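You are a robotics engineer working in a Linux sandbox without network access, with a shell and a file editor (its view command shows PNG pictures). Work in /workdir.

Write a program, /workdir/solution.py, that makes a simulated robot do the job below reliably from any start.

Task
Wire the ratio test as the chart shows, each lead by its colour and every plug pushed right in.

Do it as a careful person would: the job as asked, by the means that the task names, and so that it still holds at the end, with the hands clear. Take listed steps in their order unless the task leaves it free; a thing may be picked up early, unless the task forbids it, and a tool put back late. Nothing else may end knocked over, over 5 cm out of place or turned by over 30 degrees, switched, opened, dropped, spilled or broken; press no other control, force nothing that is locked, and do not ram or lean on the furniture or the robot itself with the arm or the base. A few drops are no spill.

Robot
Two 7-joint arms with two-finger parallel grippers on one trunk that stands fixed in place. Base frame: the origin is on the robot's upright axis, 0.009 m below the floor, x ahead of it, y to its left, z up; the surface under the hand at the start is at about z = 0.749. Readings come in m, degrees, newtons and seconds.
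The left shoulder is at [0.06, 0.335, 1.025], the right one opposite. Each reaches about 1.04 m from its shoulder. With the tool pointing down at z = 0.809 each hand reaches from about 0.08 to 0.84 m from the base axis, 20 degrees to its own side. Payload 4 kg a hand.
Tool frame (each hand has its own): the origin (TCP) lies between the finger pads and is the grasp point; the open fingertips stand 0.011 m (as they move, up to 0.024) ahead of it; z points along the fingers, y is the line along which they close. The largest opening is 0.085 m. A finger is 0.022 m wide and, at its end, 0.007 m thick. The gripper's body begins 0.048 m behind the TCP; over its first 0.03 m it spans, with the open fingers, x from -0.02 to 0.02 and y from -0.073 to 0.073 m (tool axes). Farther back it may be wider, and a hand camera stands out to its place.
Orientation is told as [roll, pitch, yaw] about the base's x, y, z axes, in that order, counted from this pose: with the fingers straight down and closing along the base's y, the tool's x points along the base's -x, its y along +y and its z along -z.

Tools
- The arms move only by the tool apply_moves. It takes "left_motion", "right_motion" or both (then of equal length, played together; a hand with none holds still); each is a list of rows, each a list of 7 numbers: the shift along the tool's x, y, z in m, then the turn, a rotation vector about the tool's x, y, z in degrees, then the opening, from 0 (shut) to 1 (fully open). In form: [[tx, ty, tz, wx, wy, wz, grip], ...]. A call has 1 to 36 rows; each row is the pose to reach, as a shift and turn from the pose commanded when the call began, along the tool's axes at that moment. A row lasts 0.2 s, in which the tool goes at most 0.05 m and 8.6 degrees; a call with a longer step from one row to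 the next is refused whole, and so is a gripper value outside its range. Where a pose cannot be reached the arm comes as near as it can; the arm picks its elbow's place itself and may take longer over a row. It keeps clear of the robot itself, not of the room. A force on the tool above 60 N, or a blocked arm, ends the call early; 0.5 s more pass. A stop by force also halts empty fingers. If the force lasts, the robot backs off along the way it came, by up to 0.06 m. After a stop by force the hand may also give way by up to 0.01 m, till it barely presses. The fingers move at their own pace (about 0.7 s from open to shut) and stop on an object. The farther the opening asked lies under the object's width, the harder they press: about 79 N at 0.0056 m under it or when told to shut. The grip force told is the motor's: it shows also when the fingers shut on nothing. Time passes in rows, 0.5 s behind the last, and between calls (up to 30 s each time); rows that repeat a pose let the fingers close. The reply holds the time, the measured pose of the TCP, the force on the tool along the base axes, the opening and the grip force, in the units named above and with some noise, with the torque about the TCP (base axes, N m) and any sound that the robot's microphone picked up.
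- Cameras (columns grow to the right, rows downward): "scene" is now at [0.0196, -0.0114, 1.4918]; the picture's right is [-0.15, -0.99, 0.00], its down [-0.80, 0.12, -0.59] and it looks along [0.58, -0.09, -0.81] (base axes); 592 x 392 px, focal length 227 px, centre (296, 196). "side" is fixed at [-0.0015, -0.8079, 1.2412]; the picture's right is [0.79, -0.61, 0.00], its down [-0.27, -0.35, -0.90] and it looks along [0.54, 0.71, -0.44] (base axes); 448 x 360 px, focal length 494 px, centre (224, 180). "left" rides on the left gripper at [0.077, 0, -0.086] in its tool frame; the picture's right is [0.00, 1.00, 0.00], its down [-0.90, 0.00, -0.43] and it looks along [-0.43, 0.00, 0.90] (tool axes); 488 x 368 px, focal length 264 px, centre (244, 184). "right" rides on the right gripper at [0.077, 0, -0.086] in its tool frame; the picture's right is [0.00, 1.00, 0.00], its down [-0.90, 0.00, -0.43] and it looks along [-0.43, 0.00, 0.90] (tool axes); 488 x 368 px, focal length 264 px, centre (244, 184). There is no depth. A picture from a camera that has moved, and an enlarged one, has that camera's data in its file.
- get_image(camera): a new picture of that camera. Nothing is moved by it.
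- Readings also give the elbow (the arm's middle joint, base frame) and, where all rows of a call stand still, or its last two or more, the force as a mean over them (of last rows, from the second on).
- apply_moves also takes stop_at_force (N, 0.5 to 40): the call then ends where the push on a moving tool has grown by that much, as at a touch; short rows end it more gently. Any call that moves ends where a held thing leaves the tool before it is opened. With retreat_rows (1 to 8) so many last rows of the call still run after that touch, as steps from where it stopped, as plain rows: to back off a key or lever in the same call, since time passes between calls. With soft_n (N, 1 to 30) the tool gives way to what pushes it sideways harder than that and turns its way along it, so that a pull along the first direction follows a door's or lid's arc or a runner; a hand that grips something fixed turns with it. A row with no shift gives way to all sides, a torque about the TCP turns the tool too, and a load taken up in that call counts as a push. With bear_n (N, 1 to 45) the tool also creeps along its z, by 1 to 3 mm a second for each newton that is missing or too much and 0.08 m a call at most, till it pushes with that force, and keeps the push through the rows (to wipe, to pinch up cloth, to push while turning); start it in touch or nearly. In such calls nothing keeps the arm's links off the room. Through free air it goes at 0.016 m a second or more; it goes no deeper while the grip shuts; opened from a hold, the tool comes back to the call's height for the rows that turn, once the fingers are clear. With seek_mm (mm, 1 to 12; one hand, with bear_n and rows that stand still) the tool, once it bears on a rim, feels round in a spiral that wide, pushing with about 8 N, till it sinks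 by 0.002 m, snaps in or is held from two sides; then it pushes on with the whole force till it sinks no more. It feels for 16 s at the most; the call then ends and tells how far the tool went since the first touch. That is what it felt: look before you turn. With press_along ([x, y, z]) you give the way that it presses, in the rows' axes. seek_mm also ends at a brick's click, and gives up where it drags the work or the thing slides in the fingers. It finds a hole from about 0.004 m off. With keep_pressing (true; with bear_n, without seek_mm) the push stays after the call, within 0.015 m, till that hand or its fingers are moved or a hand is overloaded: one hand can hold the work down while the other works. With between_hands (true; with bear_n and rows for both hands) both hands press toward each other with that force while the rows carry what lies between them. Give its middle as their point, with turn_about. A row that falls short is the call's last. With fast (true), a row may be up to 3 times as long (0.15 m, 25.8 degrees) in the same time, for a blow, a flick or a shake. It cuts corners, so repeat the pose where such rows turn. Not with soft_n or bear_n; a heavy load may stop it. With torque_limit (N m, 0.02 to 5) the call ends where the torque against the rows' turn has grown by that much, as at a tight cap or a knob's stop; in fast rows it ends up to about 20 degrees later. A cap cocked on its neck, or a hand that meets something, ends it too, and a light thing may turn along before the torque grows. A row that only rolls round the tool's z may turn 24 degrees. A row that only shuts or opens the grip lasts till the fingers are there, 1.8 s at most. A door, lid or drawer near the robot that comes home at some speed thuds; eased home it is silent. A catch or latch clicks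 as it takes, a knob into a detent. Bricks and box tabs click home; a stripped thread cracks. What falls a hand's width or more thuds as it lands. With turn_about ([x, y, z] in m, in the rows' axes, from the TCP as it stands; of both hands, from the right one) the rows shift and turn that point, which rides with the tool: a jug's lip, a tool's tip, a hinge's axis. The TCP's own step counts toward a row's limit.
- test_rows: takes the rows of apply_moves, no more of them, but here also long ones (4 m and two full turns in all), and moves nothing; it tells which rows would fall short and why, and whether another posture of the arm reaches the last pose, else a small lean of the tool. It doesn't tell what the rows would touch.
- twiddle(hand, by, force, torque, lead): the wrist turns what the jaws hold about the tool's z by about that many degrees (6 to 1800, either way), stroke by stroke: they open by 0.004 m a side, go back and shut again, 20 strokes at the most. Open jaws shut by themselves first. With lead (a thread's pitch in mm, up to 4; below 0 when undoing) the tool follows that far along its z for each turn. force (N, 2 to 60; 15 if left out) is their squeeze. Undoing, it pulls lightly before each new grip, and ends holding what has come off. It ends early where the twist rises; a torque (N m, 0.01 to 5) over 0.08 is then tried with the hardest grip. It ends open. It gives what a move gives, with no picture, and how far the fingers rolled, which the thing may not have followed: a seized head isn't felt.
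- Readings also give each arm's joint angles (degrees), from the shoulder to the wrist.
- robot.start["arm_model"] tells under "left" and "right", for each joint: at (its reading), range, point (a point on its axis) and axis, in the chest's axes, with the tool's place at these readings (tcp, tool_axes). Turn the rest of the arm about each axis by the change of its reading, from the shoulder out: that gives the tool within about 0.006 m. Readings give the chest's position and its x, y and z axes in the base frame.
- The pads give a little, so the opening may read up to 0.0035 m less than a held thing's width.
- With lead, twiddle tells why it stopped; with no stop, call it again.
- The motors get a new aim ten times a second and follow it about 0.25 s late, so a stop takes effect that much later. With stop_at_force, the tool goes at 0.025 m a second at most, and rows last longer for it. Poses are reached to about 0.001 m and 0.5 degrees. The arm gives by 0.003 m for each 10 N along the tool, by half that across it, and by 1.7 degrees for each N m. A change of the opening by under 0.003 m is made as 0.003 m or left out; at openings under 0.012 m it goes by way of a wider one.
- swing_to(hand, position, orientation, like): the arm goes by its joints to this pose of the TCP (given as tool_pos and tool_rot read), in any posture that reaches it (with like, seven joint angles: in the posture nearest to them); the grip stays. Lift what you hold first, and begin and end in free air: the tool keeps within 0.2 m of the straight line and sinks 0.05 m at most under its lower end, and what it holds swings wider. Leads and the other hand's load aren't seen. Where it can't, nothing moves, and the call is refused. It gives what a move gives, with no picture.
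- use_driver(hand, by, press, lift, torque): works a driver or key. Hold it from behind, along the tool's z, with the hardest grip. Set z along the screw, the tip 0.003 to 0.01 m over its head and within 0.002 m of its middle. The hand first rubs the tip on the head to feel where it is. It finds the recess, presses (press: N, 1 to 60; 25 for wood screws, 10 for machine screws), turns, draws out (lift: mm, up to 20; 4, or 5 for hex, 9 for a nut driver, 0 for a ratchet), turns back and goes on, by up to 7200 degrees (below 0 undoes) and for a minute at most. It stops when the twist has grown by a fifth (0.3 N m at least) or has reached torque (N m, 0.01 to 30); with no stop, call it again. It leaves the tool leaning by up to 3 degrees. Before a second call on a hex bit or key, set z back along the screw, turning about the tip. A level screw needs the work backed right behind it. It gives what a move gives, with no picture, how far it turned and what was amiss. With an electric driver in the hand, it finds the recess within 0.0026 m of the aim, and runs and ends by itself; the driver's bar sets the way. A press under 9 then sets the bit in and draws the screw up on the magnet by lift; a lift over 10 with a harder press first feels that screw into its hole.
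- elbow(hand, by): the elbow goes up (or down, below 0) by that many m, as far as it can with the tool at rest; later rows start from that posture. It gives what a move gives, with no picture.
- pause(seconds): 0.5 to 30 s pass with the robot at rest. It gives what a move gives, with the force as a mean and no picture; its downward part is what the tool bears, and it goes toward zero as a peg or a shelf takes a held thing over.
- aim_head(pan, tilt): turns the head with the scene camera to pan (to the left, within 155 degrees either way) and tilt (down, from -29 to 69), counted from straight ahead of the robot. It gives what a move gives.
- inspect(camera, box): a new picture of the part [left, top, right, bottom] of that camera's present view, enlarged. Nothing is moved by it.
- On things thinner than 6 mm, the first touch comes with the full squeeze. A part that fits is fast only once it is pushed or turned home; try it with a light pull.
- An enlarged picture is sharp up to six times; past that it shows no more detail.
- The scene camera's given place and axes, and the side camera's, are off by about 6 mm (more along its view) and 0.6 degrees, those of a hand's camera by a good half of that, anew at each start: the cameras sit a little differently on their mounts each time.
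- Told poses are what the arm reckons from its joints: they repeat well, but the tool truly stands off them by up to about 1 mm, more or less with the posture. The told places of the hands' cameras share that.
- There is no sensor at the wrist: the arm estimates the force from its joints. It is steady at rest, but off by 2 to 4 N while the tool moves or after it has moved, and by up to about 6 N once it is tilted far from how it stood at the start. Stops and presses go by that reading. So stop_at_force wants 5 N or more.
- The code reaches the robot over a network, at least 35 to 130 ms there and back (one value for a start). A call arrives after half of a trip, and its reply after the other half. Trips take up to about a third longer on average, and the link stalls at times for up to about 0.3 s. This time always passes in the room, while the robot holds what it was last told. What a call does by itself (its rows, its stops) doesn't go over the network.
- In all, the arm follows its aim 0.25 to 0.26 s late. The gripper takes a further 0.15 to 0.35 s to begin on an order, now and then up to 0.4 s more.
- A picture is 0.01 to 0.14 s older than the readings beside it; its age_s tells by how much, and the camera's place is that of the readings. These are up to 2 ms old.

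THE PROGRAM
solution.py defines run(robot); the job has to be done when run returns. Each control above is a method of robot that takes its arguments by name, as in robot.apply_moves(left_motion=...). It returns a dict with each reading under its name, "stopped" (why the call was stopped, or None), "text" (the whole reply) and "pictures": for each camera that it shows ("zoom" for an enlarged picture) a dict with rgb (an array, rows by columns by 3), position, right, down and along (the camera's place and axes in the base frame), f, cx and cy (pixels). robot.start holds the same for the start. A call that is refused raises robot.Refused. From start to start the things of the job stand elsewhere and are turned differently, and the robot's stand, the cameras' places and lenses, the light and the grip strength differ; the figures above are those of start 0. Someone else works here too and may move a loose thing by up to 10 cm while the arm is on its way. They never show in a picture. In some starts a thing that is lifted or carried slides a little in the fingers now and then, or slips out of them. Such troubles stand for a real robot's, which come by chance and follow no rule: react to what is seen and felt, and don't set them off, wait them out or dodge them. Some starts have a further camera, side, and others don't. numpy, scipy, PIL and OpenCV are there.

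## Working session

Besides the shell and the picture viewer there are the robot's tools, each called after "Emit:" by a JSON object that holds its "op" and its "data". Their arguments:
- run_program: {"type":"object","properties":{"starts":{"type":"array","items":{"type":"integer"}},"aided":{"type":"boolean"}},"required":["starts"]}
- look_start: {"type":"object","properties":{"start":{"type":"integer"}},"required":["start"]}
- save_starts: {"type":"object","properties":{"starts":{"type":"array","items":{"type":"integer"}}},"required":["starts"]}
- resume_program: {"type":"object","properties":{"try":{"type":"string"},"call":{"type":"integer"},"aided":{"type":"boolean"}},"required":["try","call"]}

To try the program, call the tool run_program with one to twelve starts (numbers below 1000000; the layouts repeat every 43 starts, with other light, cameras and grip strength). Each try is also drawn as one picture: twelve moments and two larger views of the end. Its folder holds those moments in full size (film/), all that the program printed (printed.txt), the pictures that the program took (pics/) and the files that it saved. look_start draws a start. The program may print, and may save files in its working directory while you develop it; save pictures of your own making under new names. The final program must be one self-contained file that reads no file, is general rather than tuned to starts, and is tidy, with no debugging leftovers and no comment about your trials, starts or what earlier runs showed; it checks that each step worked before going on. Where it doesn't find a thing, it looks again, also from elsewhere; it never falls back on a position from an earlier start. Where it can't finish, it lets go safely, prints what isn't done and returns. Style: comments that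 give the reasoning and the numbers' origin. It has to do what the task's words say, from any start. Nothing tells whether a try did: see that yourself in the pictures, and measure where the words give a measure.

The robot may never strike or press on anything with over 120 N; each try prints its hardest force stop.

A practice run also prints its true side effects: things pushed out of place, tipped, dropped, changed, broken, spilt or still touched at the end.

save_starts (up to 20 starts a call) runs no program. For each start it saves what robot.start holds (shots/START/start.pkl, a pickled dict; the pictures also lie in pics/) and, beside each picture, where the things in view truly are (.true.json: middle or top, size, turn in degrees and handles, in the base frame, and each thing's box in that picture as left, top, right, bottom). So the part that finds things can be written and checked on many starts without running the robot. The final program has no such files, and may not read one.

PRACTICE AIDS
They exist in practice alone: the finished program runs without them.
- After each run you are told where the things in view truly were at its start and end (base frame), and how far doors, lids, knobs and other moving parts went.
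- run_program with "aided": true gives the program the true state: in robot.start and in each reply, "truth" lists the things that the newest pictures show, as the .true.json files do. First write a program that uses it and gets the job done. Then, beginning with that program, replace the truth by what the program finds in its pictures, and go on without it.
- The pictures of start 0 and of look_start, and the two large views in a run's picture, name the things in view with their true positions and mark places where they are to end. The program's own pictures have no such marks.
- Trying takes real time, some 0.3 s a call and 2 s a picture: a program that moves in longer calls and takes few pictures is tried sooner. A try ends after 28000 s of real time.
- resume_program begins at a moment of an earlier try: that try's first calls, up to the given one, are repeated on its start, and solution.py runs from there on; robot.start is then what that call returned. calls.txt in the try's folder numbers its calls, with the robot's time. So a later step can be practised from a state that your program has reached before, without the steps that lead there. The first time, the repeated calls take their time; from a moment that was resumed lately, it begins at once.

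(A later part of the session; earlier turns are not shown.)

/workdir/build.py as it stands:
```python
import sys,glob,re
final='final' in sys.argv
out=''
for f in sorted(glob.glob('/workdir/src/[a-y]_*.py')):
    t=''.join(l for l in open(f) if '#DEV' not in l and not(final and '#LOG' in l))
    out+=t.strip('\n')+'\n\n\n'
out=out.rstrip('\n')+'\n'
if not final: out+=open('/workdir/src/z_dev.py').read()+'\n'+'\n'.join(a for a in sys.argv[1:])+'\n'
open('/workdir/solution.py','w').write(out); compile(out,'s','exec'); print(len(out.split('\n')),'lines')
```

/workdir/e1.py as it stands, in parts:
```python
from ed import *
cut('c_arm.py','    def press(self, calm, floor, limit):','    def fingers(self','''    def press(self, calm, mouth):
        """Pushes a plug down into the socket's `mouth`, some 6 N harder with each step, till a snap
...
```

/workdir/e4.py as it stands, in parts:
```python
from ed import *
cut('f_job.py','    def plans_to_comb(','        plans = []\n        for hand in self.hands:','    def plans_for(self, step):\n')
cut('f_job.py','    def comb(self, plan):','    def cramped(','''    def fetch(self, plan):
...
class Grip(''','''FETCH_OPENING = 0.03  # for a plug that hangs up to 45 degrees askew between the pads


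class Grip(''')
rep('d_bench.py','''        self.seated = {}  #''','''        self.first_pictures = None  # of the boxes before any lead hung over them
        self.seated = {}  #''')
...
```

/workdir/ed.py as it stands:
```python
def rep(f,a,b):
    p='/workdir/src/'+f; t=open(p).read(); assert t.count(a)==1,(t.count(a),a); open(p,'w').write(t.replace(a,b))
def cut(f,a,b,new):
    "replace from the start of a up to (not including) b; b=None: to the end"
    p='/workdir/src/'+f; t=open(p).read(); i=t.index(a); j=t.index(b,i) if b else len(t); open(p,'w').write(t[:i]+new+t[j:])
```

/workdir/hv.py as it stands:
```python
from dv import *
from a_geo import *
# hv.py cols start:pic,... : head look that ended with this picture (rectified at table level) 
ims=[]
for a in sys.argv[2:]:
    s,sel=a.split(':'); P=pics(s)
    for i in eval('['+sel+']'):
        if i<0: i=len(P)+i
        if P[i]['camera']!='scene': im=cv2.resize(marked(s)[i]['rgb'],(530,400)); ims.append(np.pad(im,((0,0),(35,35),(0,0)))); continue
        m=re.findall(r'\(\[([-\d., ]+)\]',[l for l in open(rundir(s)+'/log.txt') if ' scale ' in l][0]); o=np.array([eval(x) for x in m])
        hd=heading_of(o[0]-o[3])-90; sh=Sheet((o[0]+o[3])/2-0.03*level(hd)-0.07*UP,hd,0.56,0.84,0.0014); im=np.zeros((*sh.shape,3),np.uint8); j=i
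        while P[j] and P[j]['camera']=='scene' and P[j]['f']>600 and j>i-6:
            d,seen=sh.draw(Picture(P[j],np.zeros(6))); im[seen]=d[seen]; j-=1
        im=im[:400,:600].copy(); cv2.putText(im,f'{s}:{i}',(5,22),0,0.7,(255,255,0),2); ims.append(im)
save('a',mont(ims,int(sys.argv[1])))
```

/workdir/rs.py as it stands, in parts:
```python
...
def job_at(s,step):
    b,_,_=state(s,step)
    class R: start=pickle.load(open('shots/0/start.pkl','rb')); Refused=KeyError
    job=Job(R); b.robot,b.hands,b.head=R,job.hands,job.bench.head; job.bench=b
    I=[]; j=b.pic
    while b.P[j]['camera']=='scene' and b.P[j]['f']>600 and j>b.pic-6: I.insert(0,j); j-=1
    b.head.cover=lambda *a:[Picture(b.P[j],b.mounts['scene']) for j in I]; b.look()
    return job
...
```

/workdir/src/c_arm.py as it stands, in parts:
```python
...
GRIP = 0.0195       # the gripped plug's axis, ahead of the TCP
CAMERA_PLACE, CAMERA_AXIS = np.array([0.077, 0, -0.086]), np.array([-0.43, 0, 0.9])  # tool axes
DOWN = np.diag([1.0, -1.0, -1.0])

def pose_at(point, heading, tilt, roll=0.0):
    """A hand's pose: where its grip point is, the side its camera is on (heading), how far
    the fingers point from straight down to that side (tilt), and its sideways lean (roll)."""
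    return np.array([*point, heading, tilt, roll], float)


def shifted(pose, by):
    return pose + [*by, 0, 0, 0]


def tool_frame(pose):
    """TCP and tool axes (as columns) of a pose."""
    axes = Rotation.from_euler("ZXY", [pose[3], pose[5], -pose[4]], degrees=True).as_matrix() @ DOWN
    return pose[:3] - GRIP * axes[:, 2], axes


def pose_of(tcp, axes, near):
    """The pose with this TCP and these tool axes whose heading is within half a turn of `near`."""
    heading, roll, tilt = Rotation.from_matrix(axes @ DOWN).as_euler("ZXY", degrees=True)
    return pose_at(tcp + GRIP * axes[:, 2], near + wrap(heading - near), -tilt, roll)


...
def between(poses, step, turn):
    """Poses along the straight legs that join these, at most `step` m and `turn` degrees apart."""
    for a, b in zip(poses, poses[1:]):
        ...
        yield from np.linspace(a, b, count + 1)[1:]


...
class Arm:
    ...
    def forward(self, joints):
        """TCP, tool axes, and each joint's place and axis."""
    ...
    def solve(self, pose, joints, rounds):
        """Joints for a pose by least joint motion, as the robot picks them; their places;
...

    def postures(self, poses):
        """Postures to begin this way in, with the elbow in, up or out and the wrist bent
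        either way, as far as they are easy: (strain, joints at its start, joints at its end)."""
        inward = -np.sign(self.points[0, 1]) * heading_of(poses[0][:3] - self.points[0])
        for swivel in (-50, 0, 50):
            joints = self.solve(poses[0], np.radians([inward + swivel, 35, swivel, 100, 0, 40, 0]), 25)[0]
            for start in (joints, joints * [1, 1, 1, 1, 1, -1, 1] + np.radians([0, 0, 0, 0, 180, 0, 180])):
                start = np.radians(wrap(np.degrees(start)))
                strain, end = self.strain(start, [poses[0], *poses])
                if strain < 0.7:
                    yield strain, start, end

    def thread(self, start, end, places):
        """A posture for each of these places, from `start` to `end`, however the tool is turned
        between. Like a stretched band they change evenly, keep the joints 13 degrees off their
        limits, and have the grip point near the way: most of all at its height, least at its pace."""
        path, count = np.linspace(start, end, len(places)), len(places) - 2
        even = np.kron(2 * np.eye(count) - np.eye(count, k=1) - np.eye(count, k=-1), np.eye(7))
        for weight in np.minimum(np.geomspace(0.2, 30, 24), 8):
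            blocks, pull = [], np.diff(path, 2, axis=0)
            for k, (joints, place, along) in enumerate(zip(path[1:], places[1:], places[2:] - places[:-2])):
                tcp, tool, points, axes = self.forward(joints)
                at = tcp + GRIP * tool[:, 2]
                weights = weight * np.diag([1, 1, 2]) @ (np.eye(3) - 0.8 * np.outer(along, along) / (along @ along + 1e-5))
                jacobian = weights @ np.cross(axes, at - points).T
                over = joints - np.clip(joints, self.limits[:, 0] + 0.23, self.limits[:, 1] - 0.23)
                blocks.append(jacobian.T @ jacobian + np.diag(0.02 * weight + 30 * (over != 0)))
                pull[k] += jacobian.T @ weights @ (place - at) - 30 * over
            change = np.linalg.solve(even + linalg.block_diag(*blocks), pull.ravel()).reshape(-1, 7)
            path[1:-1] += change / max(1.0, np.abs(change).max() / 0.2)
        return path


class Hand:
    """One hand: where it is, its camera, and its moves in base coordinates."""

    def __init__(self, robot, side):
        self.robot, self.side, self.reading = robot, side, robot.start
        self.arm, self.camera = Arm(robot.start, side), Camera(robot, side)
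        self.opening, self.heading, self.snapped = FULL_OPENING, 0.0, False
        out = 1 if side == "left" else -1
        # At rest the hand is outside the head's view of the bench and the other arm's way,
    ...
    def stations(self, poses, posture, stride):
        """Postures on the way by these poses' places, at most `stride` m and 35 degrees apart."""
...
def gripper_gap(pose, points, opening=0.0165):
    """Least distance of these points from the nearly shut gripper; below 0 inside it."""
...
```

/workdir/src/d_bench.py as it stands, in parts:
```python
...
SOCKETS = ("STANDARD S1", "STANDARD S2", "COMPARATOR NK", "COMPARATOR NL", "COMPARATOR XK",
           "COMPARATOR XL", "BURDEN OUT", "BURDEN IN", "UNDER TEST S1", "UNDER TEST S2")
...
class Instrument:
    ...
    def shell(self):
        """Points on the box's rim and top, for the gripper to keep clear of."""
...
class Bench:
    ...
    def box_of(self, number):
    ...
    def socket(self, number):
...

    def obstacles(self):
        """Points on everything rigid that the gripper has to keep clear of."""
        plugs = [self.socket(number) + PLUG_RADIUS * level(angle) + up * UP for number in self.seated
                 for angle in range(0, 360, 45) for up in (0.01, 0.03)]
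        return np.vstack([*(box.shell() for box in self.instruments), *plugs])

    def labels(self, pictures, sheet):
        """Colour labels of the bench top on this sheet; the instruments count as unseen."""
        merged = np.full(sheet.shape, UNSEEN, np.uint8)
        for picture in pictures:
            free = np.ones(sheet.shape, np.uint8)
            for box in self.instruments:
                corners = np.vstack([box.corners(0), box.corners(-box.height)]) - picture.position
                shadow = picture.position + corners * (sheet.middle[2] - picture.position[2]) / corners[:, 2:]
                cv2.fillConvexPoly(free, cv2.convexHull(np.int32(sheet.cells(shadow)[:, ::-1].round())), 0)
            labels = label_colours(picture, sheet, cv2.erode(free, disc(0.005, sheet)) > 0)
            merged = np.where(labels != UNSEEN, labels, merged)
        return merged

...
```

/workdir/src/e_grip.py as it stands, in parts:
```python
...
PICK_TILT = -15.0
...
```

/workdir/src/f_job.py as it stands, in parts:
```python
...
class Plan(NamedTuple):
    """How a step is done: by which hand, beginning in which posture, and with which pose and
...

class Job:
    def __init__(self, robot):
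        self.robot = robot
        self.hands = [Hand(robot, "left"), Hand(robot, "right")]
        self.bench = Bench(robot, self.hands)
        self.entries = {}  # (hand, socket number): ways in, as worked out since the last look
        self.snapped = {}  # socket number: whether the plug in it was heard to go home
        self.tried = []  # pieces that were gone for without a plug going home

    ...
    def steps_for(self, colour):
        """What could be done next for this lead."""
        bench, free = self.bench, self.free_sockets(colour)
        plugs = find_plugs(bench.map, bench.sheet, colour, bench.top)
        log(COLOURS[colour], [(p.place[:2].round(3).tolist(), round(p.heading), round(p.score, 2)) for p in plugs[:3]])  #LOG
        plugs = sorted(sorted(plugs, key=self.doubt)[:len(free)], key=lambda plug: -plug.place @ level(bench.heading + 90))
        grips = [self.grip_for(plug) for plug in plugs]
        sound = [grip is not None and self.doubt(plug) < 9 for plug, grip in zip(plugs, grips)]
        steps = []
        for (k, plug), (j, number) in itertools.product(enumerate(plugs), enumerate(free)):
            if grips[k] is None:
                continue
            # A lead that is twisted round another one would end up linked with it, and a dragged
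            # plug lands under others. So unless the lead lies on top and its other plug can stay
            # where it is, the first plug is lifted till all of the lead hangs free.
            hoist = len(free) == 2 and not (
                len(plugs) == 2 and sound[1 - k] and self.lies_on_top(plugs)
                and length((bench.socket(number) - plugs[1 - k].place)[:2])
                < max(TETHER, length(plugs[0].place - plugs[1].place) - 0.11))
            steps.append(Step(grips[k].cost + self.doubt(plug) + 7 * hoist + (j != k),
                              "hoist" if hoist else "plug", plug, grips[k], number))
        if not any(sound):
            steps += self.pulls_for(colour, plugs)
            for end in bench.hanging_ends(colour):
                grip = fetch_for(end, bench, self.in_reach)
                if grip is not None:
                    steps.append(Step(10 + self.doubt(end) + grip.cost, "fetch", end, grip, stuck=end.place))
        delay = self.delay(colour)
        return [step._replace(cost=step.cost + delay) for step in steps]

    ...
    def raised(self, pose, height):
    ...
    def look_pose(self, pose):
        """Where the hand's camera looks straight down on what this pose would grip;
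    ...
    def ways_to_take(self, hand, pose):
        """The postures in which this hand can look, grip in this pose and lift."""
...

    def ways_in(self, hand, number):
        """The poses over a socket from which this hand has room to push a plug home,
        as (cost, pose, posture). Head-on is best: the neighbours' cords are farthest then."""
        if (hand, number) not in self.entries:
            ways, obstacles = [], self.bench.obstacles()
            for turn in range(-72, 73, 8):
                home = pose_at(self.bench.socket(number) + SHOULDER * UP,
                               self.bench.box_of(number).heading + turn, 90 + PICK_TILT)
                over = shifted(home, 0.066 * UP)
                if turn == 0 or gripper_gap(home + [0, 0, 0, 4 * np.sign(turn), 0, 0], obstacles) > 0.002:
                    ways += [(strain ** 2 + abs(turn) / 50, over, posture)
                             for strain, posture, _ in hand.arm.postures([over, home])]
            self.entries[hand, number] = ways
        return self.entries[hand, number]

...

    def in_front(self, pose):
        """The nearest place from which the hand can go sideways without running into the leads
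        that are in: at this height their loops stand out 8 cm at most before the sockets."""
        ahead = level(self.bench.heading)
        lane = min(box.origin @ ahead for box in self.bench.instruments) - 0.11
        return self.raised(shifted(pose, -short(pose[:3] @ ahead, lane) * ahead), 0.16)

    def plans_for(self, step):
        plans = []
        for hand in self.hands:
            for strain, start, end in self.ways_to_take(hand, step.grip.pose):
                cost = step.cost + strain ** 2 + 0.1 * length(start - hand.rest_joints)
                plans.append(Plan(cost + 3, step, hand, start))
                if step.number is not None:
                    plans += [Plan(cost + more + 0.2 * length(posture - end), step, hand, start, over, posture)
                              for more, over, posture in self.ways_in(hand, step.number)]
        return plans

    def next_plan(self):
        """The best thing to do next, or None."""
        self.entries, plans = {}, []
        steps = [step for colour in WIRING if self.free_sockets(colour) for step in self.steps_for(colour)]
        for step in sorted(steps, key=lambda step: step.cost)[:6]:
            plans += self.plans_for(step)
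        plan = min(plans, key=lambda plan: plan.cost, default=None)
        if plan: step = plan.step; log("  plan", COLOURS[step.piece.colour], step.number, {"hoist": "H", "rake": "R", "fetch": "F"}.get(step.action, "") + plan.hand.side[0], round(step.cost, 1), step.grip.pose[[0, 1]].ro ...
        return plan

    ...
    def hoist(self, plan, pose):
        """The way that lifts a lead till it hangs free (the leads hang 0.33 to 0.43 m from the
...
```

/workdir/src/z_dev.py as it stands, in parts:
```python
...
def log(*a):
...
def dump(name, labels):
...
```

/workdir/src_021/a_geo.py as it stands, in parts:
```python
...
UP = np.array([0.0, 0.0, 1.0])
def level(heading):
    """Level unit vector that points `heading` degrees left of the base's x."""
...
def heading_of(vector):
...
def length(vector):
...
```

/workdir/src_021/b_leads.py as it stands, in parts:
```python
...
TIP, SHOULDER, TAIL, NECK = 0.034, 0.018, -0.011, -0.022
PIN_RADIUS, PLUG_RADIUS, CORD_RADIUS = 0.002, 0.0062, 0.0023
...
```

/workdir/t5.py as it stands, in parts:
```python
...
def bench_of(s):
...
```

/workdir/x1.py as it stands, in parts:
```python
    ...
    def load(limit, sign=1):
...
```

```bash
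cd /workdir; cp -r src src_025; python3 sm.py 14:0:50 | cut -c1-135 | head -36; for s in 14 18 16 9 20 21 22 23; do echo $s refused $(grep -c "NOTE refused" runs/025_start$s/log.txt) $(grep -e TROUBLE -e "NOTE the" -e "NOTE stop" runs/025_start$s/log.txt | cut -d' ' -f2- | cut -c1-45 | sort | uniq -c | tr -s ' ' | tr '\n' ';'); done
```

```text
== 025_start14 50
0 86|25 white 5 l 2.0 [0.46 -0.11] [65 -15 -4.] 9 n[0 -0] 0 0.71 t0.4/112 h[-1,3,-2] @0.9 h[0,4,-2] sunk 6.0 home 15.6!
1 138|32 white 6 l -14.6 [0.41 0.25] [280 0 16.] -3 n[0 0] -1 0.71 t-1.4/112 lay [-0.08 -0.07 0. ]
2 163|37 white 6 l -20.0 [0.34 0.17] [292 -15 0.] -3 n[-0 1] 0 0.72 t0.1/112 h[0,2,-2] @1.4 h[2,3,-2] sunk 9.4 home 15.6!
3 215|44 yellow 4 l 1.0 [0.37 0.27] [276 -15 0.] 17 n[-0 -0] -1 0.71 t-0.1/112 h[2,1,5] @0.2 h[2,3,-2] sunk 5.4 home 15.7!
4 268|51 yellow 8 r -22.0 [0.42 -0.14] [75 -15 0.] -7 n[1 -1] 0 0.7 t0.2/112 h[0,3,-4] @1.6 h[1,4,-4] sunk 4.8 home 16.5!
5 317|58 blue 7 l 4.2 [0.33 0.29] [238 0 0.] -11 n[-1 -0] 1 0.71 t-0.0/119 lay [ 0.04 -0.09 0. ]
6 342|63 blue 7 Hr 7.7 [0.37 0.2] [206 -15 0.] 5 n[-0 0] 0 0.77 t0.6/119 hoist [ 0.38 -0.16] h[1,2,1] @-0.2 h[1,2,1] sunk 9.3 home 15.7
7 409|70 blue 9 r -22.0 [0.4 -0.1] [71 -15 0.] -7 n[1 -1] 0 0.68 t0.5/112 h[0,3,-2] @0.4 h[1,3,-3] sunk 1.3 sunk -0.0 sunk 4.4 home 19.
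8 477|77 red 0 Hl 8.0 [0.4 0.36] [284 -15 0.] 53 n[1 0] 0 0.82 t-0.1/112 hoist [0.34 0.55] refused refused refused refused refused refu
9 545|84 red None l -12.7 [0.45 0.6] [314 0 0.] False n[-0 3] -15 1.0 t-0.3/026 lay [-0.08 -0.08 0. ]
10 566|89 red None l -11.0 [0.36 0.56] [275 0 0.] False n[1 2] 4 1.0 t-0.4/023 lay [ 0. -0.09 0. ]
11 589|94 red 2 l -18.0 [0.34 0.53] [285 -15 0.] 33 n[1 -1] 1 0.8 t-0.3/116 h[0,2,-3] @1.3 h[1,3,-2] sunk 9.4 home 16.0! !!withdraw the
12 648|101 black 3 Hl 7.0 [0.31 -0.09] [172 -15 0.] 25 n[0 -0] 0 0.69 t-0.3/112 hoist [0.32 0.05] h[-1,2,-2] @1.5 h[1,3,-2] sunk 5.3 ho
13 729|108 black 1 r -22.0 [0.29 0.16] [62 -15 0.] False n[1 1] 0 0.69 t0.3/112 lay [ 0.02 -0.02 0. ]
14 758|113 black 1 r -20.0 [0.3 0.14] [62 -15 0.] False n[1 -0] -1 0.72 t0.1/112 lay [ 0.02 -0.02 0. ]
15 788|118 black 1 r -18.0 [0.32 0.13] [62 -15 0.] False n[2 1] -1 0.74 t0.3/112 lay [ 0.02 -0.02 0. ]
16 817|123 black 1 r -16.0 [0.34 0.12] [63 -15 0.] False n[1 0] -2 0.65 t0.2/112 lay [-0.02 0.02 0. ]
17 847|128 black 1 r -9.0 [0.32 0.13] [62 -15 0.] False n[1 0] -1 0.75 t0.4/112 lay [ 0.02 -0.02 0. ]
18 876|133 black 1 r -7.0 [0.34 0.11] [63 -15 0.] False n[1 -0] -2 0.63 t0.1/112 lay [-0.02 0.02 0. ]
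19 906|138 black None l -1.0 [0.34 0.17] [242 0 0.] False n[2 1] -2 1.0 t-0.3/026 lay [0. 0.1 0. ]
20 930|143 black 1 r -8.0 [0.32 0.23] [61 -15 0.] False n[2 1] -1 0.71 t0.3/112 lay [ 0. -0.06 0. ]
21 961|148 black 1 r -6.0 [0.32 0.17] [61 -15 0.] False n[2 1] -1 0.73 t0.3/112 lay [-0.02 0.02 0. ]
22 992|153 black 1 r -4.0 [0.31 0.19] [60 -15 0.] False n[1 1] -2 0.64 t0.3/112 lay [ 0.02 -0.02 0. ]
23 1023|158 black 1 r 3.0 [0.32 0.17] [59 -15 0.] False n[1 0] -1 0.69 t0.5/112 lay [-0.02 0.02 0. ]
24 1054|163 black 1 r 5.0 [0.3 0.19] [58 -15 0.] False n[1 0] -1 0.67 t0.5/112 lay [-0.02 -0.01 0. ]
25 1085|168 black 1 r 7.0 [0.29 0.17] [57 -15 0.] False n[2 0] -1 0.69 t0.2/112 lay [ 0.02 -0.02 0. ]
26 1116|173 black 1 r 9.0 [0.31 0.16] [56 -15 0.] False n[2 1] -1 0.71 t0.2/112 lay [ 0.02 -0.02 0. ]
27 1145|178 black None l 15.7 [0.36 0.21] [236 0 0.] False n[2 1] 0 1.0 t-0.2/033 lay [0. 0.1 0. ]
28 1169|183 black 1 l 13.0 [0.32 0.24] [59 -15 0.] False n[1 1] -1 0.67 t-0.1/112 lay [ 0. -0.06 0. ]
29 1197|188 black None Rr 18.5 [0.41 0.27] [80 0 -30.] False rake 2.1 rake 1.8 !!the right hand didn't get wh
30 1226|192 black None Rl 21.8 [0.43 0.3] [206 0 30.] False rake 1.7 rake -2.1
31 1250|196 black None r 24.3 [0.35 0.27] [15 0 0.] False n[-2 0] 4 1.0 t0.2/033 lay [0.05 0.03 0. ]
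32 1282|201 black 1 r 21.0 [0.31 0.23] [54 -15 0.] False n[2 1] -2 0.66 t0.5/112 lay [ 0. -0.04 0. ]
33 1312|206 black None Rl 28.4 [0.49 0.33] [-247 0 -30.] False !!the force on the tool change
34 1332|210 black None Rr 33.7 [0.41 0.27] [73 0 -30.] False rake -1.8 rake -1.8
14 refused 8 1 TROUBLE it isn't where it seemed to lie; 1 TROUBLE stopped in row 13 (left hand): the fo; 2 TROUBLE the fingers shut on nothing; 1 TROUBLE the right hand didn't get where it sh; 4 TROUBLE withdraw the left hand or its lead is;
18 refused 0 2 TROUBLE it isn't where it seemed to lie; 2 TROUBLE there is no room for the fingers; 1 TROUBLE withdraw the left hand or its lead is;
16 refused 0
9 refused 0
20 refused 14 1 NOTE the left hand or its lead is caught; 1 TROUBLE stopped in row 16 (left hand): the fo; 1 TROUBLE withdraw the left hand or its lead is; 2 TROUBLE withdraw the right hand or its lead i;
21 refused 0 1 TROUBLE withdraw the left hand or its lead is;
22 refused 0 2 TROUBLE withdraw the right hand or its lead i;
23 refused 0 2 TROUBLE the fingers shut on nothing;
```

```bash
cd /workdir && cat > t16.py <<'EOF'
from rs import *
job=job_at('025_start14',15); b=job.bench
for h in job.hands:
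    print(h.side,[(round(c,1),round(o[3])) for c,o,p in job.ways_in(h,1)])
    o=[]
    for turn in range(-72,73,8):
        home=pose_at(b.socket(1)+SHOULDER*UP,b.box_of(1).heading+turn,75)
        o.append('%d:%.0f/%s'%(turn,1e3*gripper_gap(home+[0,0,0,4*np.sign(turn),0,0],b.obstacles()),[round(float(s),1) for s,_,_ in h.arm.postures([shifted(home,0.066*UP),home])]))
    print(' '.join(o).replace('[]','-'))
print(b.box_of(1).heading,b.socket(1))
EOF
python3 t16.py; python3 hv.py 2 14:118
```

```text
left []
-72:-20/[0.5, 0.5, 0.5, 0.5, 0.0] -64:-19/[0.2, 0.2, 0.2, 0.2, 0.1] -56:-17/[0.6, 0.6, 0.6, 0.6, 0.7] -48:-11/- -40:-2/- -32:4/- -24:6/- -16:6/- -8:7/- 0:8/- 8:2/- 16:-7/[0.6] 24:-10/[0.0] 32:-15/[0.0] 40:-14/- 48:-23/[0.5, 0.7, 0.7] 56:-15/[0.0, 0.0, 0.6, 0.6] 64:-8/[0.0, 0.0, 0.5, 0.6] 72:-7/[0.0, 0.2, 0.0, 0.5, 0.5]
right []
-72:-20/- -64:-19/- -56:-17/- -48:-11/- -40:-2/- -32:4/- -24:6/- -16:6/- -8:7/- 0:8/- 8:2/- 16:-7/- 24:-10/[0.0, 0.5, 0.7, 0.5, 0.7] 32:-15/[0.0, 0.0, 0.0] 40:-14/[0.0, 0.0, 0.0] 48:-23/[0.0, 0.2, 0.0, 0.0, 0.0] 56:-15/[0.0, 0.0, 0.0, 0.0, 0.0] 64:-8/[0.4, 0.4, 0.3, 0.3, 0.6, 0.6] 72:-7/[0.5, 0.5]
23.500000000000043 [0.52742866 0.34982315 0.8106    ]
```

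View /workdir/v/a.png

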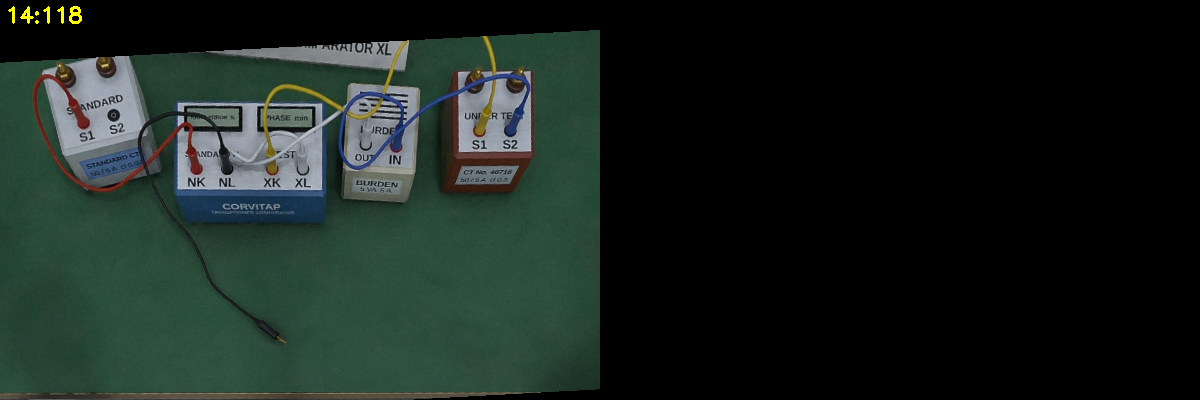

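```bash
cd /workdir && cat > t17.py <<'EOF'
from rs import *
import time,os
class R: start=pickle.load(open('shots/0/start.pkl','rb')); Refused=KeyError
job=Job(R); out={}
for s in [int(a) for a in sys.argv[1:]]:
    try: b=bench_of(sorted(d for d in glob.glob(f'runs/*_start{s}') if os.path.exists(d+'/log.txt') and ' scale ' in open(d+'/log.txt').read())[-1][5:])
    except Exception as e: print(s,'-'); continue
    t=time.time(); W={}
    for n in range(10):
        W[n]=[]
        for turn in range(-72,73,8):
            home=pose_at(b.socket(n)+SHOULDER*UP,b.box_of(n).heading+turn,75); p=home+[0,0,0,4*np.sign(turn),0,0]
            b.seated={}
            if turn and gripper_gap(p,b.obstacles())<0.002: continue
            bl={m for m in range(10) if m!=n and turn and gripper_gap(p,np.array([b.socket(m)+PLUG_RADIUS*level(a)+u*UP for a in range(0,360,45) for u in (.01,.03)]))<0.002}
            if any(w<=bl for w in W[n]): continue
            if any(any(h.arm.postures([shifted(home,0.066*UP),home])) for h in job.hands): W[n].append(bl)
    left=set(range(10)); order=[]
    while left:
        last=[n for n in left if any(not (bl&left) for bl in W[n])]
        if not last: break
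        order.insert(0,last); left-=set(last)
    print(s,'x %.2f'%min(b.socket(n)[0] for n in range(10)),'STUCK %s'%left if left else '',order[:-1],{n:[sorted(w) for w in W[n] if not any(v<w for v in W[n])] for n in range(10) if set() not in W[n]},flush=True)
EOF
python3 t17.py 0 1 2 3 4 5 6 7 8 9 10 11 & python3 t17.py 12 13 14 15 16 17 18 19 20 21 22 23; wait
```

```text
0 -
1 x 0.58  [] {}
12 x 0.61  [] {}
13 x 0.55  [] {}
2 x 0.56  [] {}
3 x 0.50  [] {}
4 x 0.56  [] {}
14 x 0.48  [[1]] {1: [[0], [2]]}
5 x 0.53  [] {}
15 x 0.61  [] {}
6 x 0.62  [] {}
16 x 0.61  [] {}
7 x 0.61  [] {}
17 x 0.57  [] {}
8 x 0.49  [] {}
18 x 0.51  [] {}
9 x 0.61  [] {}
10 x 0.54  [] {}
19 x 0.48  [] {}
11 x 0.55  [] {}
20 x 0.51  [] {}
21 x 0.54  [] {}
22 x 0.50  [] {}
23 x 0.60  [] {}
```

```bash
cd /workdir && cat > e6.py <<'EOF'
from ed import *
rep('c_arm.py','def postures(self, poses):','def postures(self, poses, limit=EASY):')
rep('c_arm.py','if strain < 0.7:','if strain < limit:')
rep('c_arm.py','''DOWN = np.diag''','''EASY = 0.7          # the strain up to which an arm has room left for a step's small corrections
DOWN = np.diag''')
rep('f_job.py','''class Job:''','''class Entry(NamedTuple):
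    """A way to push a plug into a socket: the hand, its pose and posture over the socket, its
    turn from head-on, and the sockets whose plugs would be in its way."""
    hand: Hand
    over: np.ndarray
    posture: np.ndarray
    strain: float
    turn: float
    blockers: set


class Job:''')
rep('f_job.py','''        self.entries = {}  # (hand, socket number): ways in, as worked out since the last look
''','''        self.entries = {}  # a socket's place: all ways into it
''')
cut('f_job.py','    def ways_in(self, hand, number):','    def in_front(','''    def all_ways_in(self, number):
        bench = self.bench
        for turn in range(-72, 73, 8):
            home = pose_at(bench.socket(number) + SHOULDER * UP, bench.box_of(number).heading + turn, 90 + PICK_TILT)
            over, wide = shifted(home, 0.066 * UP), home + [0, 0, 0, 4 * np.sign(turn), 0, 0]
            blockers = {other for other in range(len(SOCKETS)) if turn and gripper_gap(wide, bench.plug_shell(other)) < 0.002}
            if turn == 0 or gripper_gap(wide, np.vstack([box.shell() for box in bench.instruments])) > 0.002:
                for hand in self.hands:
                    for strain, posture, _ in hand.arm.postures([over, home], 1.0):
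                        yield Entry(hand, over, posture, strain, turn, blockers)

    def ways_in(self, number):
        """The ways that are left into this socket; the awkward ones only if there is no other."""
        place = tuple(self.bench.socket(number))
        if place not in self.entries:
            self.entries[place] = list(self.all_ways_in(number))
        ways = [way for way in self.entries[place] if way.blockers.isdisjoint(self.bench.seated)]
        return [way for way in ways if way.strain < EASY] or ways

    def shuts_out(self, number):
        """Whether a plug in this socket would block every way into another one."""
        others = (self.ways_in(other) for other in range(len(SOCKETS)) if other not in (number, *self.bench.seated))
        return any(ways and all(number in way.blockers for way in ways) for ways in others)

    def takers(self, number):
        """The hands that could put a plug into this socket."""
        ways = [] if number is None else self.ways_in(number)
        return [hand for hand in self.hands if any(way.hand is hand for way in ways)] or self.hands

''')
cut('f_job.py','''    def plans_for(self, step):''','    def next_plan(','''    def plans_for(self, step):
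        """Head-on is the best way into a socket: the neighbours' cords are farthest then."""
        plugging, laying = [], []
        for hand in self.hands:
            ways = [] if step.number is None else [way for way in self.ways_in(step.number) if way.hand is hand]
            for strain, start, end in self.ways_to_take(hand, step.grip.pose):
                cost = step.cost + strain ** 2 + 0.1 * length(start - hand.rest_joints)
                laying.append(Plan(cost + 3, step, hand, start))
                plugging += [Plan(cost + way.strain ** 2 + abs(way.turn) / 50 + 0.2 * length(way.posture - end),
                                  step, hand, start, way.over, way.posture) for way in ways]
        return plugging or laying

''')
rep('f_job.py','        self.entries, plans = {}, []\n','        plans = []\n')
rep('f_job.py','''7 * hoist + (j != k),
''','''7 * hoist + (j != k) + 50 * self.shuts_out(number),
''')
cut('d_bench.py','    def obstacles(self):','    def labels(','''    def plug_shell(self, number):
        """Points round a plug that is in this socket."""
        return np.array([self.socket(number) + PLUG_RADIUS * level(angle) + up * UP
                         for angle in range(0, 360, 45) for up in (0.01, 0.03)])

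    def obstacles(self):
        """Points on everything rigid that the gripper has to keep clear of."""
        return np.vstack([*(box.shell() for box in self.instruments), *map(self.plug_shell, self.seated)])

''')
EOF
python3 e6.py; for s in 14 18 20 21 22; do grep -B14 "is caught" runs/025_start$s/log.txt | grep -e swing -e caught | sed -E 's/ +/ /g; s/\[ /[/g; s/ \]/]/g' | python3 -c "
import sys,re,numpy as np
best=None;prev=None
for l in sys.stdin:
    if 'caught' in l: print($s,best[1]); best=None; continue
    F=np.array(re.search(r'F \[(.*?)\]',l)[1].split(),float); n=np.linalg.norm(F)
    if best is None or n>best[0]: best=(n,l.strip()[:130])
"; done; grep -h why runs/025_start{14,20}/log.txt | cut -c1-220 | sed -n '1p;5p;9p;13p;20p'
```

```text
14 [528|80] swing l [0.51 0.38 0.85 58.48 48.09 -13.73] [36 36 15 132 -80 -38 -4] off 2.0 F [-16.3 5.5 8.4] 0.0211 751.3
14 [631|97] swing l [0.49 0.24 0.84 38.75 61.65 -8.52] [60 48 10 132 -87 -55 -10] off 2.0 F [-12.9 4.5 3.9] 0.0208 910.0
14 [703|104] swing l [0.51 0.21 0.83 39.28 42.8 -17.46] [50 36 11 132 -73 -35 -11] off 1.0 F [-6.8 8.6 -3.] 0.0208 1011.8
14 [710|104] swing l [0.47 0.18 0.81 52.47 18.02 -20.92] [37 28 7 133 -81 -13 -5] off 1.0 F [7.7 -1.7 10.5] 0.0304 1024.3
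18 [416|70] swing l [0.52 0.2 0.85 34.73 45.73 -15.98] [53 35 14 132 -71 -35 -9] off 2.0 F [-15.3 4.4 10.6] 0.0208 608.5
20 [325|59] swing r [0.51 -0.19 0.86 -29.24 55.36 8.78] [59 39 12 132 -80 -46 -1] off 1.0 F [-10.8 -1.7 1.2] 0.02 480.3
20 [399|66] swing r [0.52 -0.16 0.86 -28.22 47.49 17.41] [58 33 14 132 -70 -36 -8] off 2.0 F [-11.5 -5.1 2.3] 0.0204 583.8
20 [513|80] swing l [0.54 0.35 0.87 50.04 48.54 -15.62] [35 34 14 132 -71 -37 -6] off 4.0 F [-19.9 -1.8 15.2] 0.0204 760.9
20 [567|89] swing l [0.54 0.21 0.89 43.02 34.08 -27.18] [52 23 27 132 -65 -17 -13] off 2.0 F [-4.6 4.3 -8.4] 0.0111 850.3
21 [295|54] swing l [0.54 0.33 0.84 48.57 49.33 -14.68] [39 38 14 132 -70 -39 -10] off 1.0 F [-5.6 4.9 -9.7] 0.0224 424.6
22 [294|54] swing r [0.51 -0.29 0.86 -45.38 60.66 7.94] [54 45 14 130 -87 -50 -4] off 4.0 F [-26.7 7.6 25.] 0.0208 436.7
22 [453|77] swing r [0.5 -0.35 0.85 47.12 64.36 -8.43] [-56 49 -15 130 89 -53 9] off 2.0 F [-14.5 2.1 8.] 0.0203 689.7
[504|78]    why it found no way there; nothing moved [ -11.  -25.   25.  132. -103.  -17.   27.] [0.33 0.66 1.17]
[504|78]    why it found no way there; nothing moved [   8.  -16.    9.  132. -130.  -50.   20.] [0.34 0.52 1.06]
[485|78]    why it found no way there; nothing moved [  31.  -34.  -13.  132. -101.  -13.   30.] [0.36 0.11 1.27]
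[485|78]    why it found no way there; nothing moved [  26.  -43.  -12.  132. -125.  -48.   26.] [0.35 0.33 1.23]
[485|78]    why it found no way there; nothing moved [  21.   -9.    3.  132. -123.  -64.   15.] [0.35 0.47 1.07]
```

```bash
cd /workdir && awk -F'[][|]' '$2>=499 && $2<=512' runs/025_start14/log.txt | grep -e swing -e why | sed -E 's/ +/ /g; s/\[ /[/g; s/ \]/]/g; s/why it found no way there; nothing moved/REF/; s/ F .*//' | cut -c1-110; cat t14.py | head -30
```

```text
[499|78] swing l [0.35 0.3 1.23 348.33 66.07 -31.89] [-3 -42 24 129 -47 50 36] off 1.0
[500|78] swing l [0.35 0.37 1.22 362.21 65.5 -39.5] [-11 -43 29 131 -47 48 34] off 1.0
[501|78] swing l [0.35 0.43 1.21 372.96 63.24 -42.46] [-15 -41 33 132 -48 45 33] off 0.0
[502|78] swing l [0.36 0.5 1.2 388.7 59.9 -46.56] [-19 -36 36 132 -51 39 32] off 1.0
[503|78] swing l [0.35 0.59 1.18 408.69 55.09 -50.83] [-21 -30 38 133 -58 28 31] off 0.0
[504|78] swing l [0.35 0.66 1.17 430.48 48.5 -55.36] [-20 -24 36 133 -72 13 29] off 2.0
[504|78] REF [-11. -25. 25. 132. -103. -17. 27.] [0.33 0.66 1.17]
[504|78] REF [-6. -28. 18. 133. -115. -29. 26.] [0.34 0.6 1.16]
[504|78] REF [0. -29. 11. 132. -124. -41. 24.] [0.33 0.56 1.14]
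[504|78] REF [5. -21. 10. 132. -129. -48. 21.] [0.34 0.53 1.09]
[504|78] REF [8. -16. 9. 132. -130. -50. 20.] [0.34 0.52 1.06]
[504|78] REF [13. -7. 7. 132. -132. -54. 18.] [0.34 0.49 1.02]
[504|78] REF [19. 4. 5. 132. -134. -56. 16.] [0.34 0.45 0.97]
[504|78] REF [24. 15. 3. 132. -133. -55. 14.] [0.34 0.42 0.93]
[505|78] swing l [0.34 0.4 0.87 455.63 40.54 -10.03] [30 25 0 132 -132 -54 11] off 2.0
[506|78] swing l [0.34 0.38 0.85 450.82 42.06 -6.78] [33 30 -1 131 -131 -54 10] off 2.0
[507|78] swing l [0.36 0.35 0.9 435.69 53.64 -8.47] [45 29 -4 132 -127 -66 7] off 1.0
[508|78] swing l [0.42 0.36 0.9 424.4 64.62 -5.34] [46 40 1 131 -111 -67 3] off 1.0
[509|78] swing l [0.49 0.38 0.89 413.5 75. 0.03] [46 50 8 131 -94 -69 0] off 0.0
from rs import *
import time
for s,k in ((18,5),(18,7),(18,11),(14,0),(14,4),(14,8),(14,11),(19,0),(19,5),(12,0),(12,4),(13,5)):
    builtins.log=lambda *a:None
    j=job_at(s,k); p=j.next_plan(); h=p.hand; g=p.step.grip.pose
    if p.over is None: continue
    lifted=j.raised(g,0.05); q=h.arm.strain(p.start,[j.look_pose(g),g,lifted])[1]
    high=j.in_front(g); home=shifted(p.over,-0.04*UP)
    for nm,q0,p0,way,q1,st in (('carry',q,lifted,[high,*(j.hoist(p,high) if p.step.hoist else []),j.in_front(p.over),p.over],p.posture,0.075),
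        ('park',h.arm.strain(p.posture,[p.over,home])[1],home,[j.in_front(home),j.raised(j.in_front(home),0.28),h.rest],h.rest_joints,0.13),
        ('come',h.rest_joints,h.rest,[j.raised(j.look_pose(g),0.24),j.look_pose(g)],p.start,0.25)):
        h.joints=lambda:q0; h.pose=lambda:p0
        t=time.time(); S=np.vstack([q0,h.stations(way,q1,st)]); t=time.time()-t
        C=np.array([p0,*way])[:,:3]; D=np.vstack([np.linspace(a,b,60) for a,b in zip(C,C[1:])])
        T=np.array([(lambda f:f[0]+GRIP*f[1][:,2])(h.arm.forward(x)) for a,b in zip(S,S[1:]) for x in np.linspace(a,b,5)])
        dv=T-D[np.linalg.norm(T[:,None]-D,axis=2).argmin(1)]
        print('%s n%d step%d j4 %d x+%d z%d t%.1f |'%(nm,len(S)-1,np.degrees(abs(np.diff(S,axis=0)).max()),np.degrees(S[:,3].max()),1e3*dv[:,0].max(),1e3*dv[:,2].min(),t),end=' ')
    print(s,k)
```

```bash
cd /workdir && cat > t18.py <<'EOF'
# collect glide cases from near layouts
from rs import *
import os
cases=[]
for s,ks in (('025_start14',(0,3,4,6,7,8,11,12)),('025_start20',(0,2,4,5,6,7,8,10)),('025_start22',(0,2,4,6,7,9)),('025_start18',(2,5,8,12)),('025_start21',(2,4,6)),('025_start23',(0,3,7,10))):
    for k in ks:
        j=job_at(s,k); j.shuts_out=lambda n:False; p=j.next_plan()
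        if p is None or p.over is None: continue
        b=j.bench; del j.shuts_out
        for a in ('P','pictures','first_pictures','head','robot','hands'): b.__dict__.pop(a,None)
        cases.append((s,k,b,p._replace(hand=p.hand.side)))
pickle.dump(cases,open('glides.pkl','wb')); print(len(cases))
EOF
python3 t18.py; cat > t19.py <<'EOF'
from rs import *
import time
class R: start=pickle.load(open('shots/0/start.pkl','rb')); Refused=KeyError
j=Job(R); res={}
for s,k,b,p in pickle.load(open('glides.pkl','rb')):
    j.bench=b; h=j.hands[p.hand=='right']; p=p._replace(hand=h); g=p.step.grip.pose; j.takers=lambda n:[h]
    lifted=j.raised(g,0.05); q=h.arm.strain(p.start,[j.look_pose(g),g,lifted])[1]
    high=j.in_front(g); home=shifted(p.over,-0.066*UP); back=shifted(home,-0.02*tool_frame(home)[1][:,2]); out=shifted(back,float(sys.argv[1])*UP)
    O=np.vstack([b.obstacles(),b.plug_shell(p.step.number)])
    for nm,q0,p0,way,q1,st in (('carry',q,lifted,[high,j.in_front(p.over),p.over],p.posture,0.075),('hoist',q,lifted,[high,*j.hoist(p,high),j.in_front(p.over),p.over],p.posture,0.075),
        ('park',h.arm.strain(p.posture,[p.over,home,back,out])[1],out,[j.in_front(back),j.raised(j.in_front(back),0.28),h.rest],h.rest_joints,0.13),
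        ('come',h.rest_joints,h.rest,[j.raised(j.look_pose(g),0.24),j.look_pose(g)],p.start,0.25)):
        h.joints=lambda:q0; h.pose=lambda:p0
        t=time.time(); S=np.vstack([q0,h.stations(way,q1,st)]); t=time.time()-t
        C=np.array([p0,*way])[:,:3]; D=np.vstack([np.linspace(a,b_,60) for a,b_ in zip(C,C[1:])])
        F=[h.arm.forward(x) for a,b_ in zip(S,S[1:]) for x in np.linspace(a,b_,4)]
        T=np.array([f[0]+GRIP*f[1][:,2] for f in F]); dv=T-D[np.linalg.norm(T[:,None]-D,axis=2).argmin(1)]
        gap=min(gripper_gap(pose_of(f[0],f[1],0),O) for f in F)
        mast=min(np.linalg.norm(np.linspace(f[2][3],f[2][5],4)[:,:2],axis=1).min() for f in F)
        res.setdefault(nm,[]).append((len(S)-1,np.degrees(abs(np.diff(S,axis=0)).max()),np.degrees(S[:,3].max()),1e3*np.linalg.norm(dv[:,:2],axis=1).max(),-1e3*dv[:,2].min(),-1e3*gap,-1e3*mast,-np.degrees(S[:,1].min()),max(np.degrees(np.arccos(-f[1][2,2])) for f in F),t*10))
print('       n step j4 dev dip -gap -mast -j2 lean t')
for nm,r in res.items(): print(nm,np.median(r,0).round().astype(int),np.percentile(r,85,axis=0).round().astype(int),np.max(r,0).round().astype(int))
EOF
python3 t19.py 0.025
```

```text
32
       n step j4 dev dip -gap -mast -j2 lean t
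carry [   8   30  132   16    5  -30 -213  -10   75    0] [  10   33  133   51    8  -26 -187   -6   75    0] [  13   35  136   81   16  -24 -110   -4   75    1]
hoist [  22   24  132   11    7  -34 -196   32   75    1] [  26   31  133   29   14  -30 -159   37   77    1] [ 29  35 136  96  86  -4 -43  49  83   1]
park [   9   31  132   20   15  -13 -211    8   75    1] [  10   34  133   34   26    5 -188   11   75    1] [  10   35  136   47   33   10 -172   12   75    1]
come [   4   30  120   17    2  -79 -339   -5   15    0] [   5   34  129   20    3  -43 -223    1   19    1] [   7   34  133   50    9  -11 -160   13   45    1]
```

```bash
cd /workdir && cat > e7.py <<'EOF'
from ed import *
cut('c_arm.py','    def thread(self','class Hand:','''    def wishes(self, joints, place, along):
        """What is asked of a posture on a way, as (change with each joint, amount that is missing),
        weighted: the grip point near the way, though not at its pace, and above all not under it;
        the forearm 0.18 m off the mast."""
        tcp, tool, points, axes = self.forward(joints)
        at = tcp + GRIP * tool[:, 2]
        weights = np.vstack([np.eye(3) - 0.8 * np.outer(along, along) / (along @ along + 1e-5),
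                             UP * (2 if abs(along[2]) > 0.04 else 10)])
        slopes, missing = list(weights @ np.cross(axes, at - points).T), list(weights @ (place - at))
        for point in np.linspace(points[3], points[5], 3):
            if length(point[:2]) < 0.18:
                slopes.append(4 * np.cross(axes, point - points) @ level(heading_of(point)) * (np.arange(7) < 4))
                missing.append(4 * (0.18 - length(point[:2])))
        return np.array(slopes), np.array(missing)

    def thread(self, start, end, places):
        """A posture for each of these places, from `start` to `end`, however the tool is turned
        between. Like a stretched band they change evenly, and keep the joints 13 degrees off their
        limits; step by step the band is drawn harder toward what is wished for."""
        path, count = np.linspace(start, end, len(places)), len(places) - 2
        even = np.kron(2 * np.eye(count) - np.eye(count, k=1) - np.eye(count, k=-1), np.eye(7))
        for weight in np.minimum(np.geomspace(0.1, 50, 32), 8):
            blocks, pull = [], np.diff(path, 2, axis=0)
            for k, (joints, place, along) in enumerate(zip(path[1:], places[1:], places[2:] - places[:-2])):
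                slopes, missing = (weight * part for part in self.wishes(joints, place, along))
                over = joints - np.clip(joints, self.limits[:, 0] + 0.23, self.limits[:, 1] - 0.23)
                blocks.append(slopes.T @ slopes + np.diag(0.02 * weight + 30 * (over != 0)))
                pull[k] += slopes.T @ missing - 30 * over
            change = np.linalg.solve(even + linalg.block_diag(*blocks), pull.ravel()).reshape(-1, 7)
            path[1:-1] += change / max(1.0, np.abs(change).max() / 0.2)
        return path


''')
EOF
python3 e7.py; python3 t19.py 0.025 & python3 t19.py 0.04 | grep park; wait
```

```text
       n step j4 dev dip -gap -mast -j2 lean t
carry [   8   30  132   15    3  -31 -213  -10   75    1] [   9   34  133   51    7  -27 -187   -5   75    1] [  13   35  136   79    8  -24 -175   -4   75    1]
hoist [  22   24  132   11    5  -34 -198   32   75    2] [  25   31  134   35   13  -31 -180   37   75    2] [  29   35  136   81   21  -24 -175   48   82    2]
park [   9   31  133   21    1  -14 -211    7   75    1] [   9   34  134   42    2   -7 -186   11   75    1] [  10   40  136  164    8   -5 -172   14   75    1]
come [   4   30  120   17    1  -79 -338   -5   15    1] [   5   33  129   20    3  -43 -223    1   19    1] [   7   34  133   56    8  -11 -160   12   45    1]
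park [   9   31  133   21    2  -18 -207    8   75    1] [   9   35  135   55    4  -14 -184   12   75    1] [  10   36  137  108    7  -13 -168   13   75    1]
```

```bash
cd /workdir && sed -i 's/^        res.setdefault/        if len(sys.argv)>2 and nm==sys.argv[2] and np.linalg.norm(dv[:,:2],axis=1).max()>0.055: print(s,k,p.step.number,round(p.over[3]),np.degrees(q0 if nm=="park" else q1).round(),[((t-b.socket(p.step.number))*100).round().astype(int).tolist() for t in T[::4]])\n&/' t19.py; python3 t19.py 0.04 park | head -5 | cut -c1-260 & python3 t19.py 0.04 carry | head -4 | cut -c1-300; wait
```

```text
025_start14 3 4 17 [ 67.  52.   5. 134. -79. -72.  -7.] [[-12, 12, -1], [-13, 12, 5], [-13, 11, 10], [-12, 4, 10], [-11, 0, 10], [-10, -4, 10], [-4, -7, 10], [2, 0, 9], [3, 0, 9]]
025_start14 11 2 33 [ 65.  52.   7. 132. -92. -70.  -3.] [[-15, 30, -1], [-16, 30, 5], [-17, 30, 10], [-16, 24, 10], [-15, 18, 10], [-14, 11, 10], [-13, 7, 10], [-12, 2, 10], [-11, -3, 10], [-9, -9, 10], [-3, -9, 10], [4, 0, 9], [4, 1, 9]]
025_start22 7 9 45 [-54.  50.  -9. 131.  93. -68.   0.] [[-19, 25, -3], [-19, 25, 4], [-19, 24, 8], [-17, 19, 8], [-15, 13, 8], [-13, 6, 8], [-11, 2, 8], [-8, -4, 8], [-3, -6, 8], [2, 0, 8], [4, 0, 8]]
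       n step j4 dev dip -gap -mast -j2 lean t
025_start14 3 4 17 [ 70.  56.   3. 134. -82. -74. -10.] [[-2, -1, 6], [-10, -2, 10], [-8, -4, 17], [-6, -5, 19], [-7, -9, 22], [-10, 2, 22], [-10, 15, 23], [-10, 28, 24], [-10, 41, 24]]
025_start14 11 2 33 [ 67.  56.   5. 130. -95. -70.  -6.] [[-2, -1, 6], [-8, -2, 9], [-9, -3, 10], [-2, -6, 15], [-4, -6, 17], [-10, -3, 22], [-10, 9, 23], [-9, 21, 23], [-9, 33, 24]]
025_start14 12 3 25 [ 69.  56.   4. 132. -89. -72.  -8.] [[-2, -1, 6], [-10, -3, 10], [-8, -4, 17], [-4, -6, 19], [-6, -10, 22], [-10, 2, 22], [-10, 15, 23], [-10, 28, 24], [-9, 40, 25]]
025_start22 7 9 45 [-56.  54.  -7. 130.  96. -69.   3.] [[-1, -1, 6], [-8, -1, 8], [-5, 0, 11], [-1, -1, 13], [-5, -1, 16], [-11, -1, 20], [-11, -12, 22], [-10, -23, 23]]
       n step j4 dev dip -gap -mast -j2 lean t
```

```bash
cd /workdir && python3 - <<'EOF'
import re,glob,pickle,numpy as np
print(pickle.load(open('shots/0/start.pkl','rb'))['arm_model']['left']['range'])
A=[];Rf=[]
for f in glob.glob('runs/0[12]*/log.txt'):
    for l in open(f):
        m=re.search(r'swing \w \[.*?\] \[(.*?)\] off (\S+)',l)
        if m: A.append([*map(float,m[1].split()),float(m[2])])
        m=re.search(r'why .*?\[(.*?)\]',l)
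        if m and len(m[1].split())==7: Rf.append([*map(float,m[1].split())])
A=np.array(A);Rf=np.array(Rf)
print(np.bincount(A[:,3].astype(int))[128:],np.bincount(Rf[:,3].astype(int),minlength=130)[128:]); print(A[A[:,3]>135][:,7].round())
EOF
```

```text
[[-175.0, 175.0], [-126.0, 126.0], [-175.0, 175.0], [2.0, 145.0], [-175.0, 175.0], [-117.0, 117.0], [-175.0, 175.0]]
[199 137 135 140 431  75  47  29  30  24  26  33 159] [ 5  7 10  5 19  9]
[ 3.  1.  1.  1.  1.  4.  1.  4.  1.  3.  3.  1.  6.  2.  1.  3.  9.  1.
  0.  2.  1.  3.  1.  1.  0.  1.  1.  1.  1.  2.  0.  0.  1.  2.  2.  1.
  5.  1.  4.  1.  2.  1.  5.  1.  1.  1.  4.  4.  1.  1.  1.  0.  1.  1.
  0.  0.  1.  3.  3.  6.  1.  1.  2.  1.  1.  0.  1.  1.  1.  5.  6.  2.
  1.  1.  1.  5.  1.  1.  2.  0.  2.  1.  3.  7.  0.  1.  1.  1.  1.  8.
  3.  1.  0.  1.  0.  2.  2.  0.  1.  1.  1.  5.  1.  1.  3.  5.  1.  1.
  0.  4.  1.  1.  3.  2.  1.  1.  2.  2.  1.  0.  4.  2.  1.  0.  1.  1.
  0.  1.  1.  2.  0.  1.  1.  1.  1.  1.  2.  0.  1.  4.  1.  5.  1.  1.
  3.  2.  3.  1.  0.  1.  1.  2.  2.  1.  2.  1.  0.  3.  1.  1.  0.  3.
  2.  1.  1.  1.  2.  2.  2.  1.  1.  1.  1.  0.  2.  1.  1.  2.  4.  1.
  0.  3.  4.  1.  0.  1.  1.  1.  0.  1.  1.  0.  2.  1.  1.  1.  5.  5.
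  0.  0.  1.  1.  1.  1.  4.  6.  1.  0.  0.  2.  1.  1.  0.  3.  3.  0.
  1.  0.  4.  2.  1.  1.  1.  2.  3.  6.  1.  1.  1.  2.  5.  0.  1.  2.
 19.  2.  4.  1.  1.  0.  2.  6.  1.  5.  1.  2.  1.  1.  4.  0.  1.  1.
  2.  7.  6.  2.  1.  1.  2.  1.  5.  1.  1.  0.  2.  4.  1.  1.  0.  3.
  1.  1.]
```

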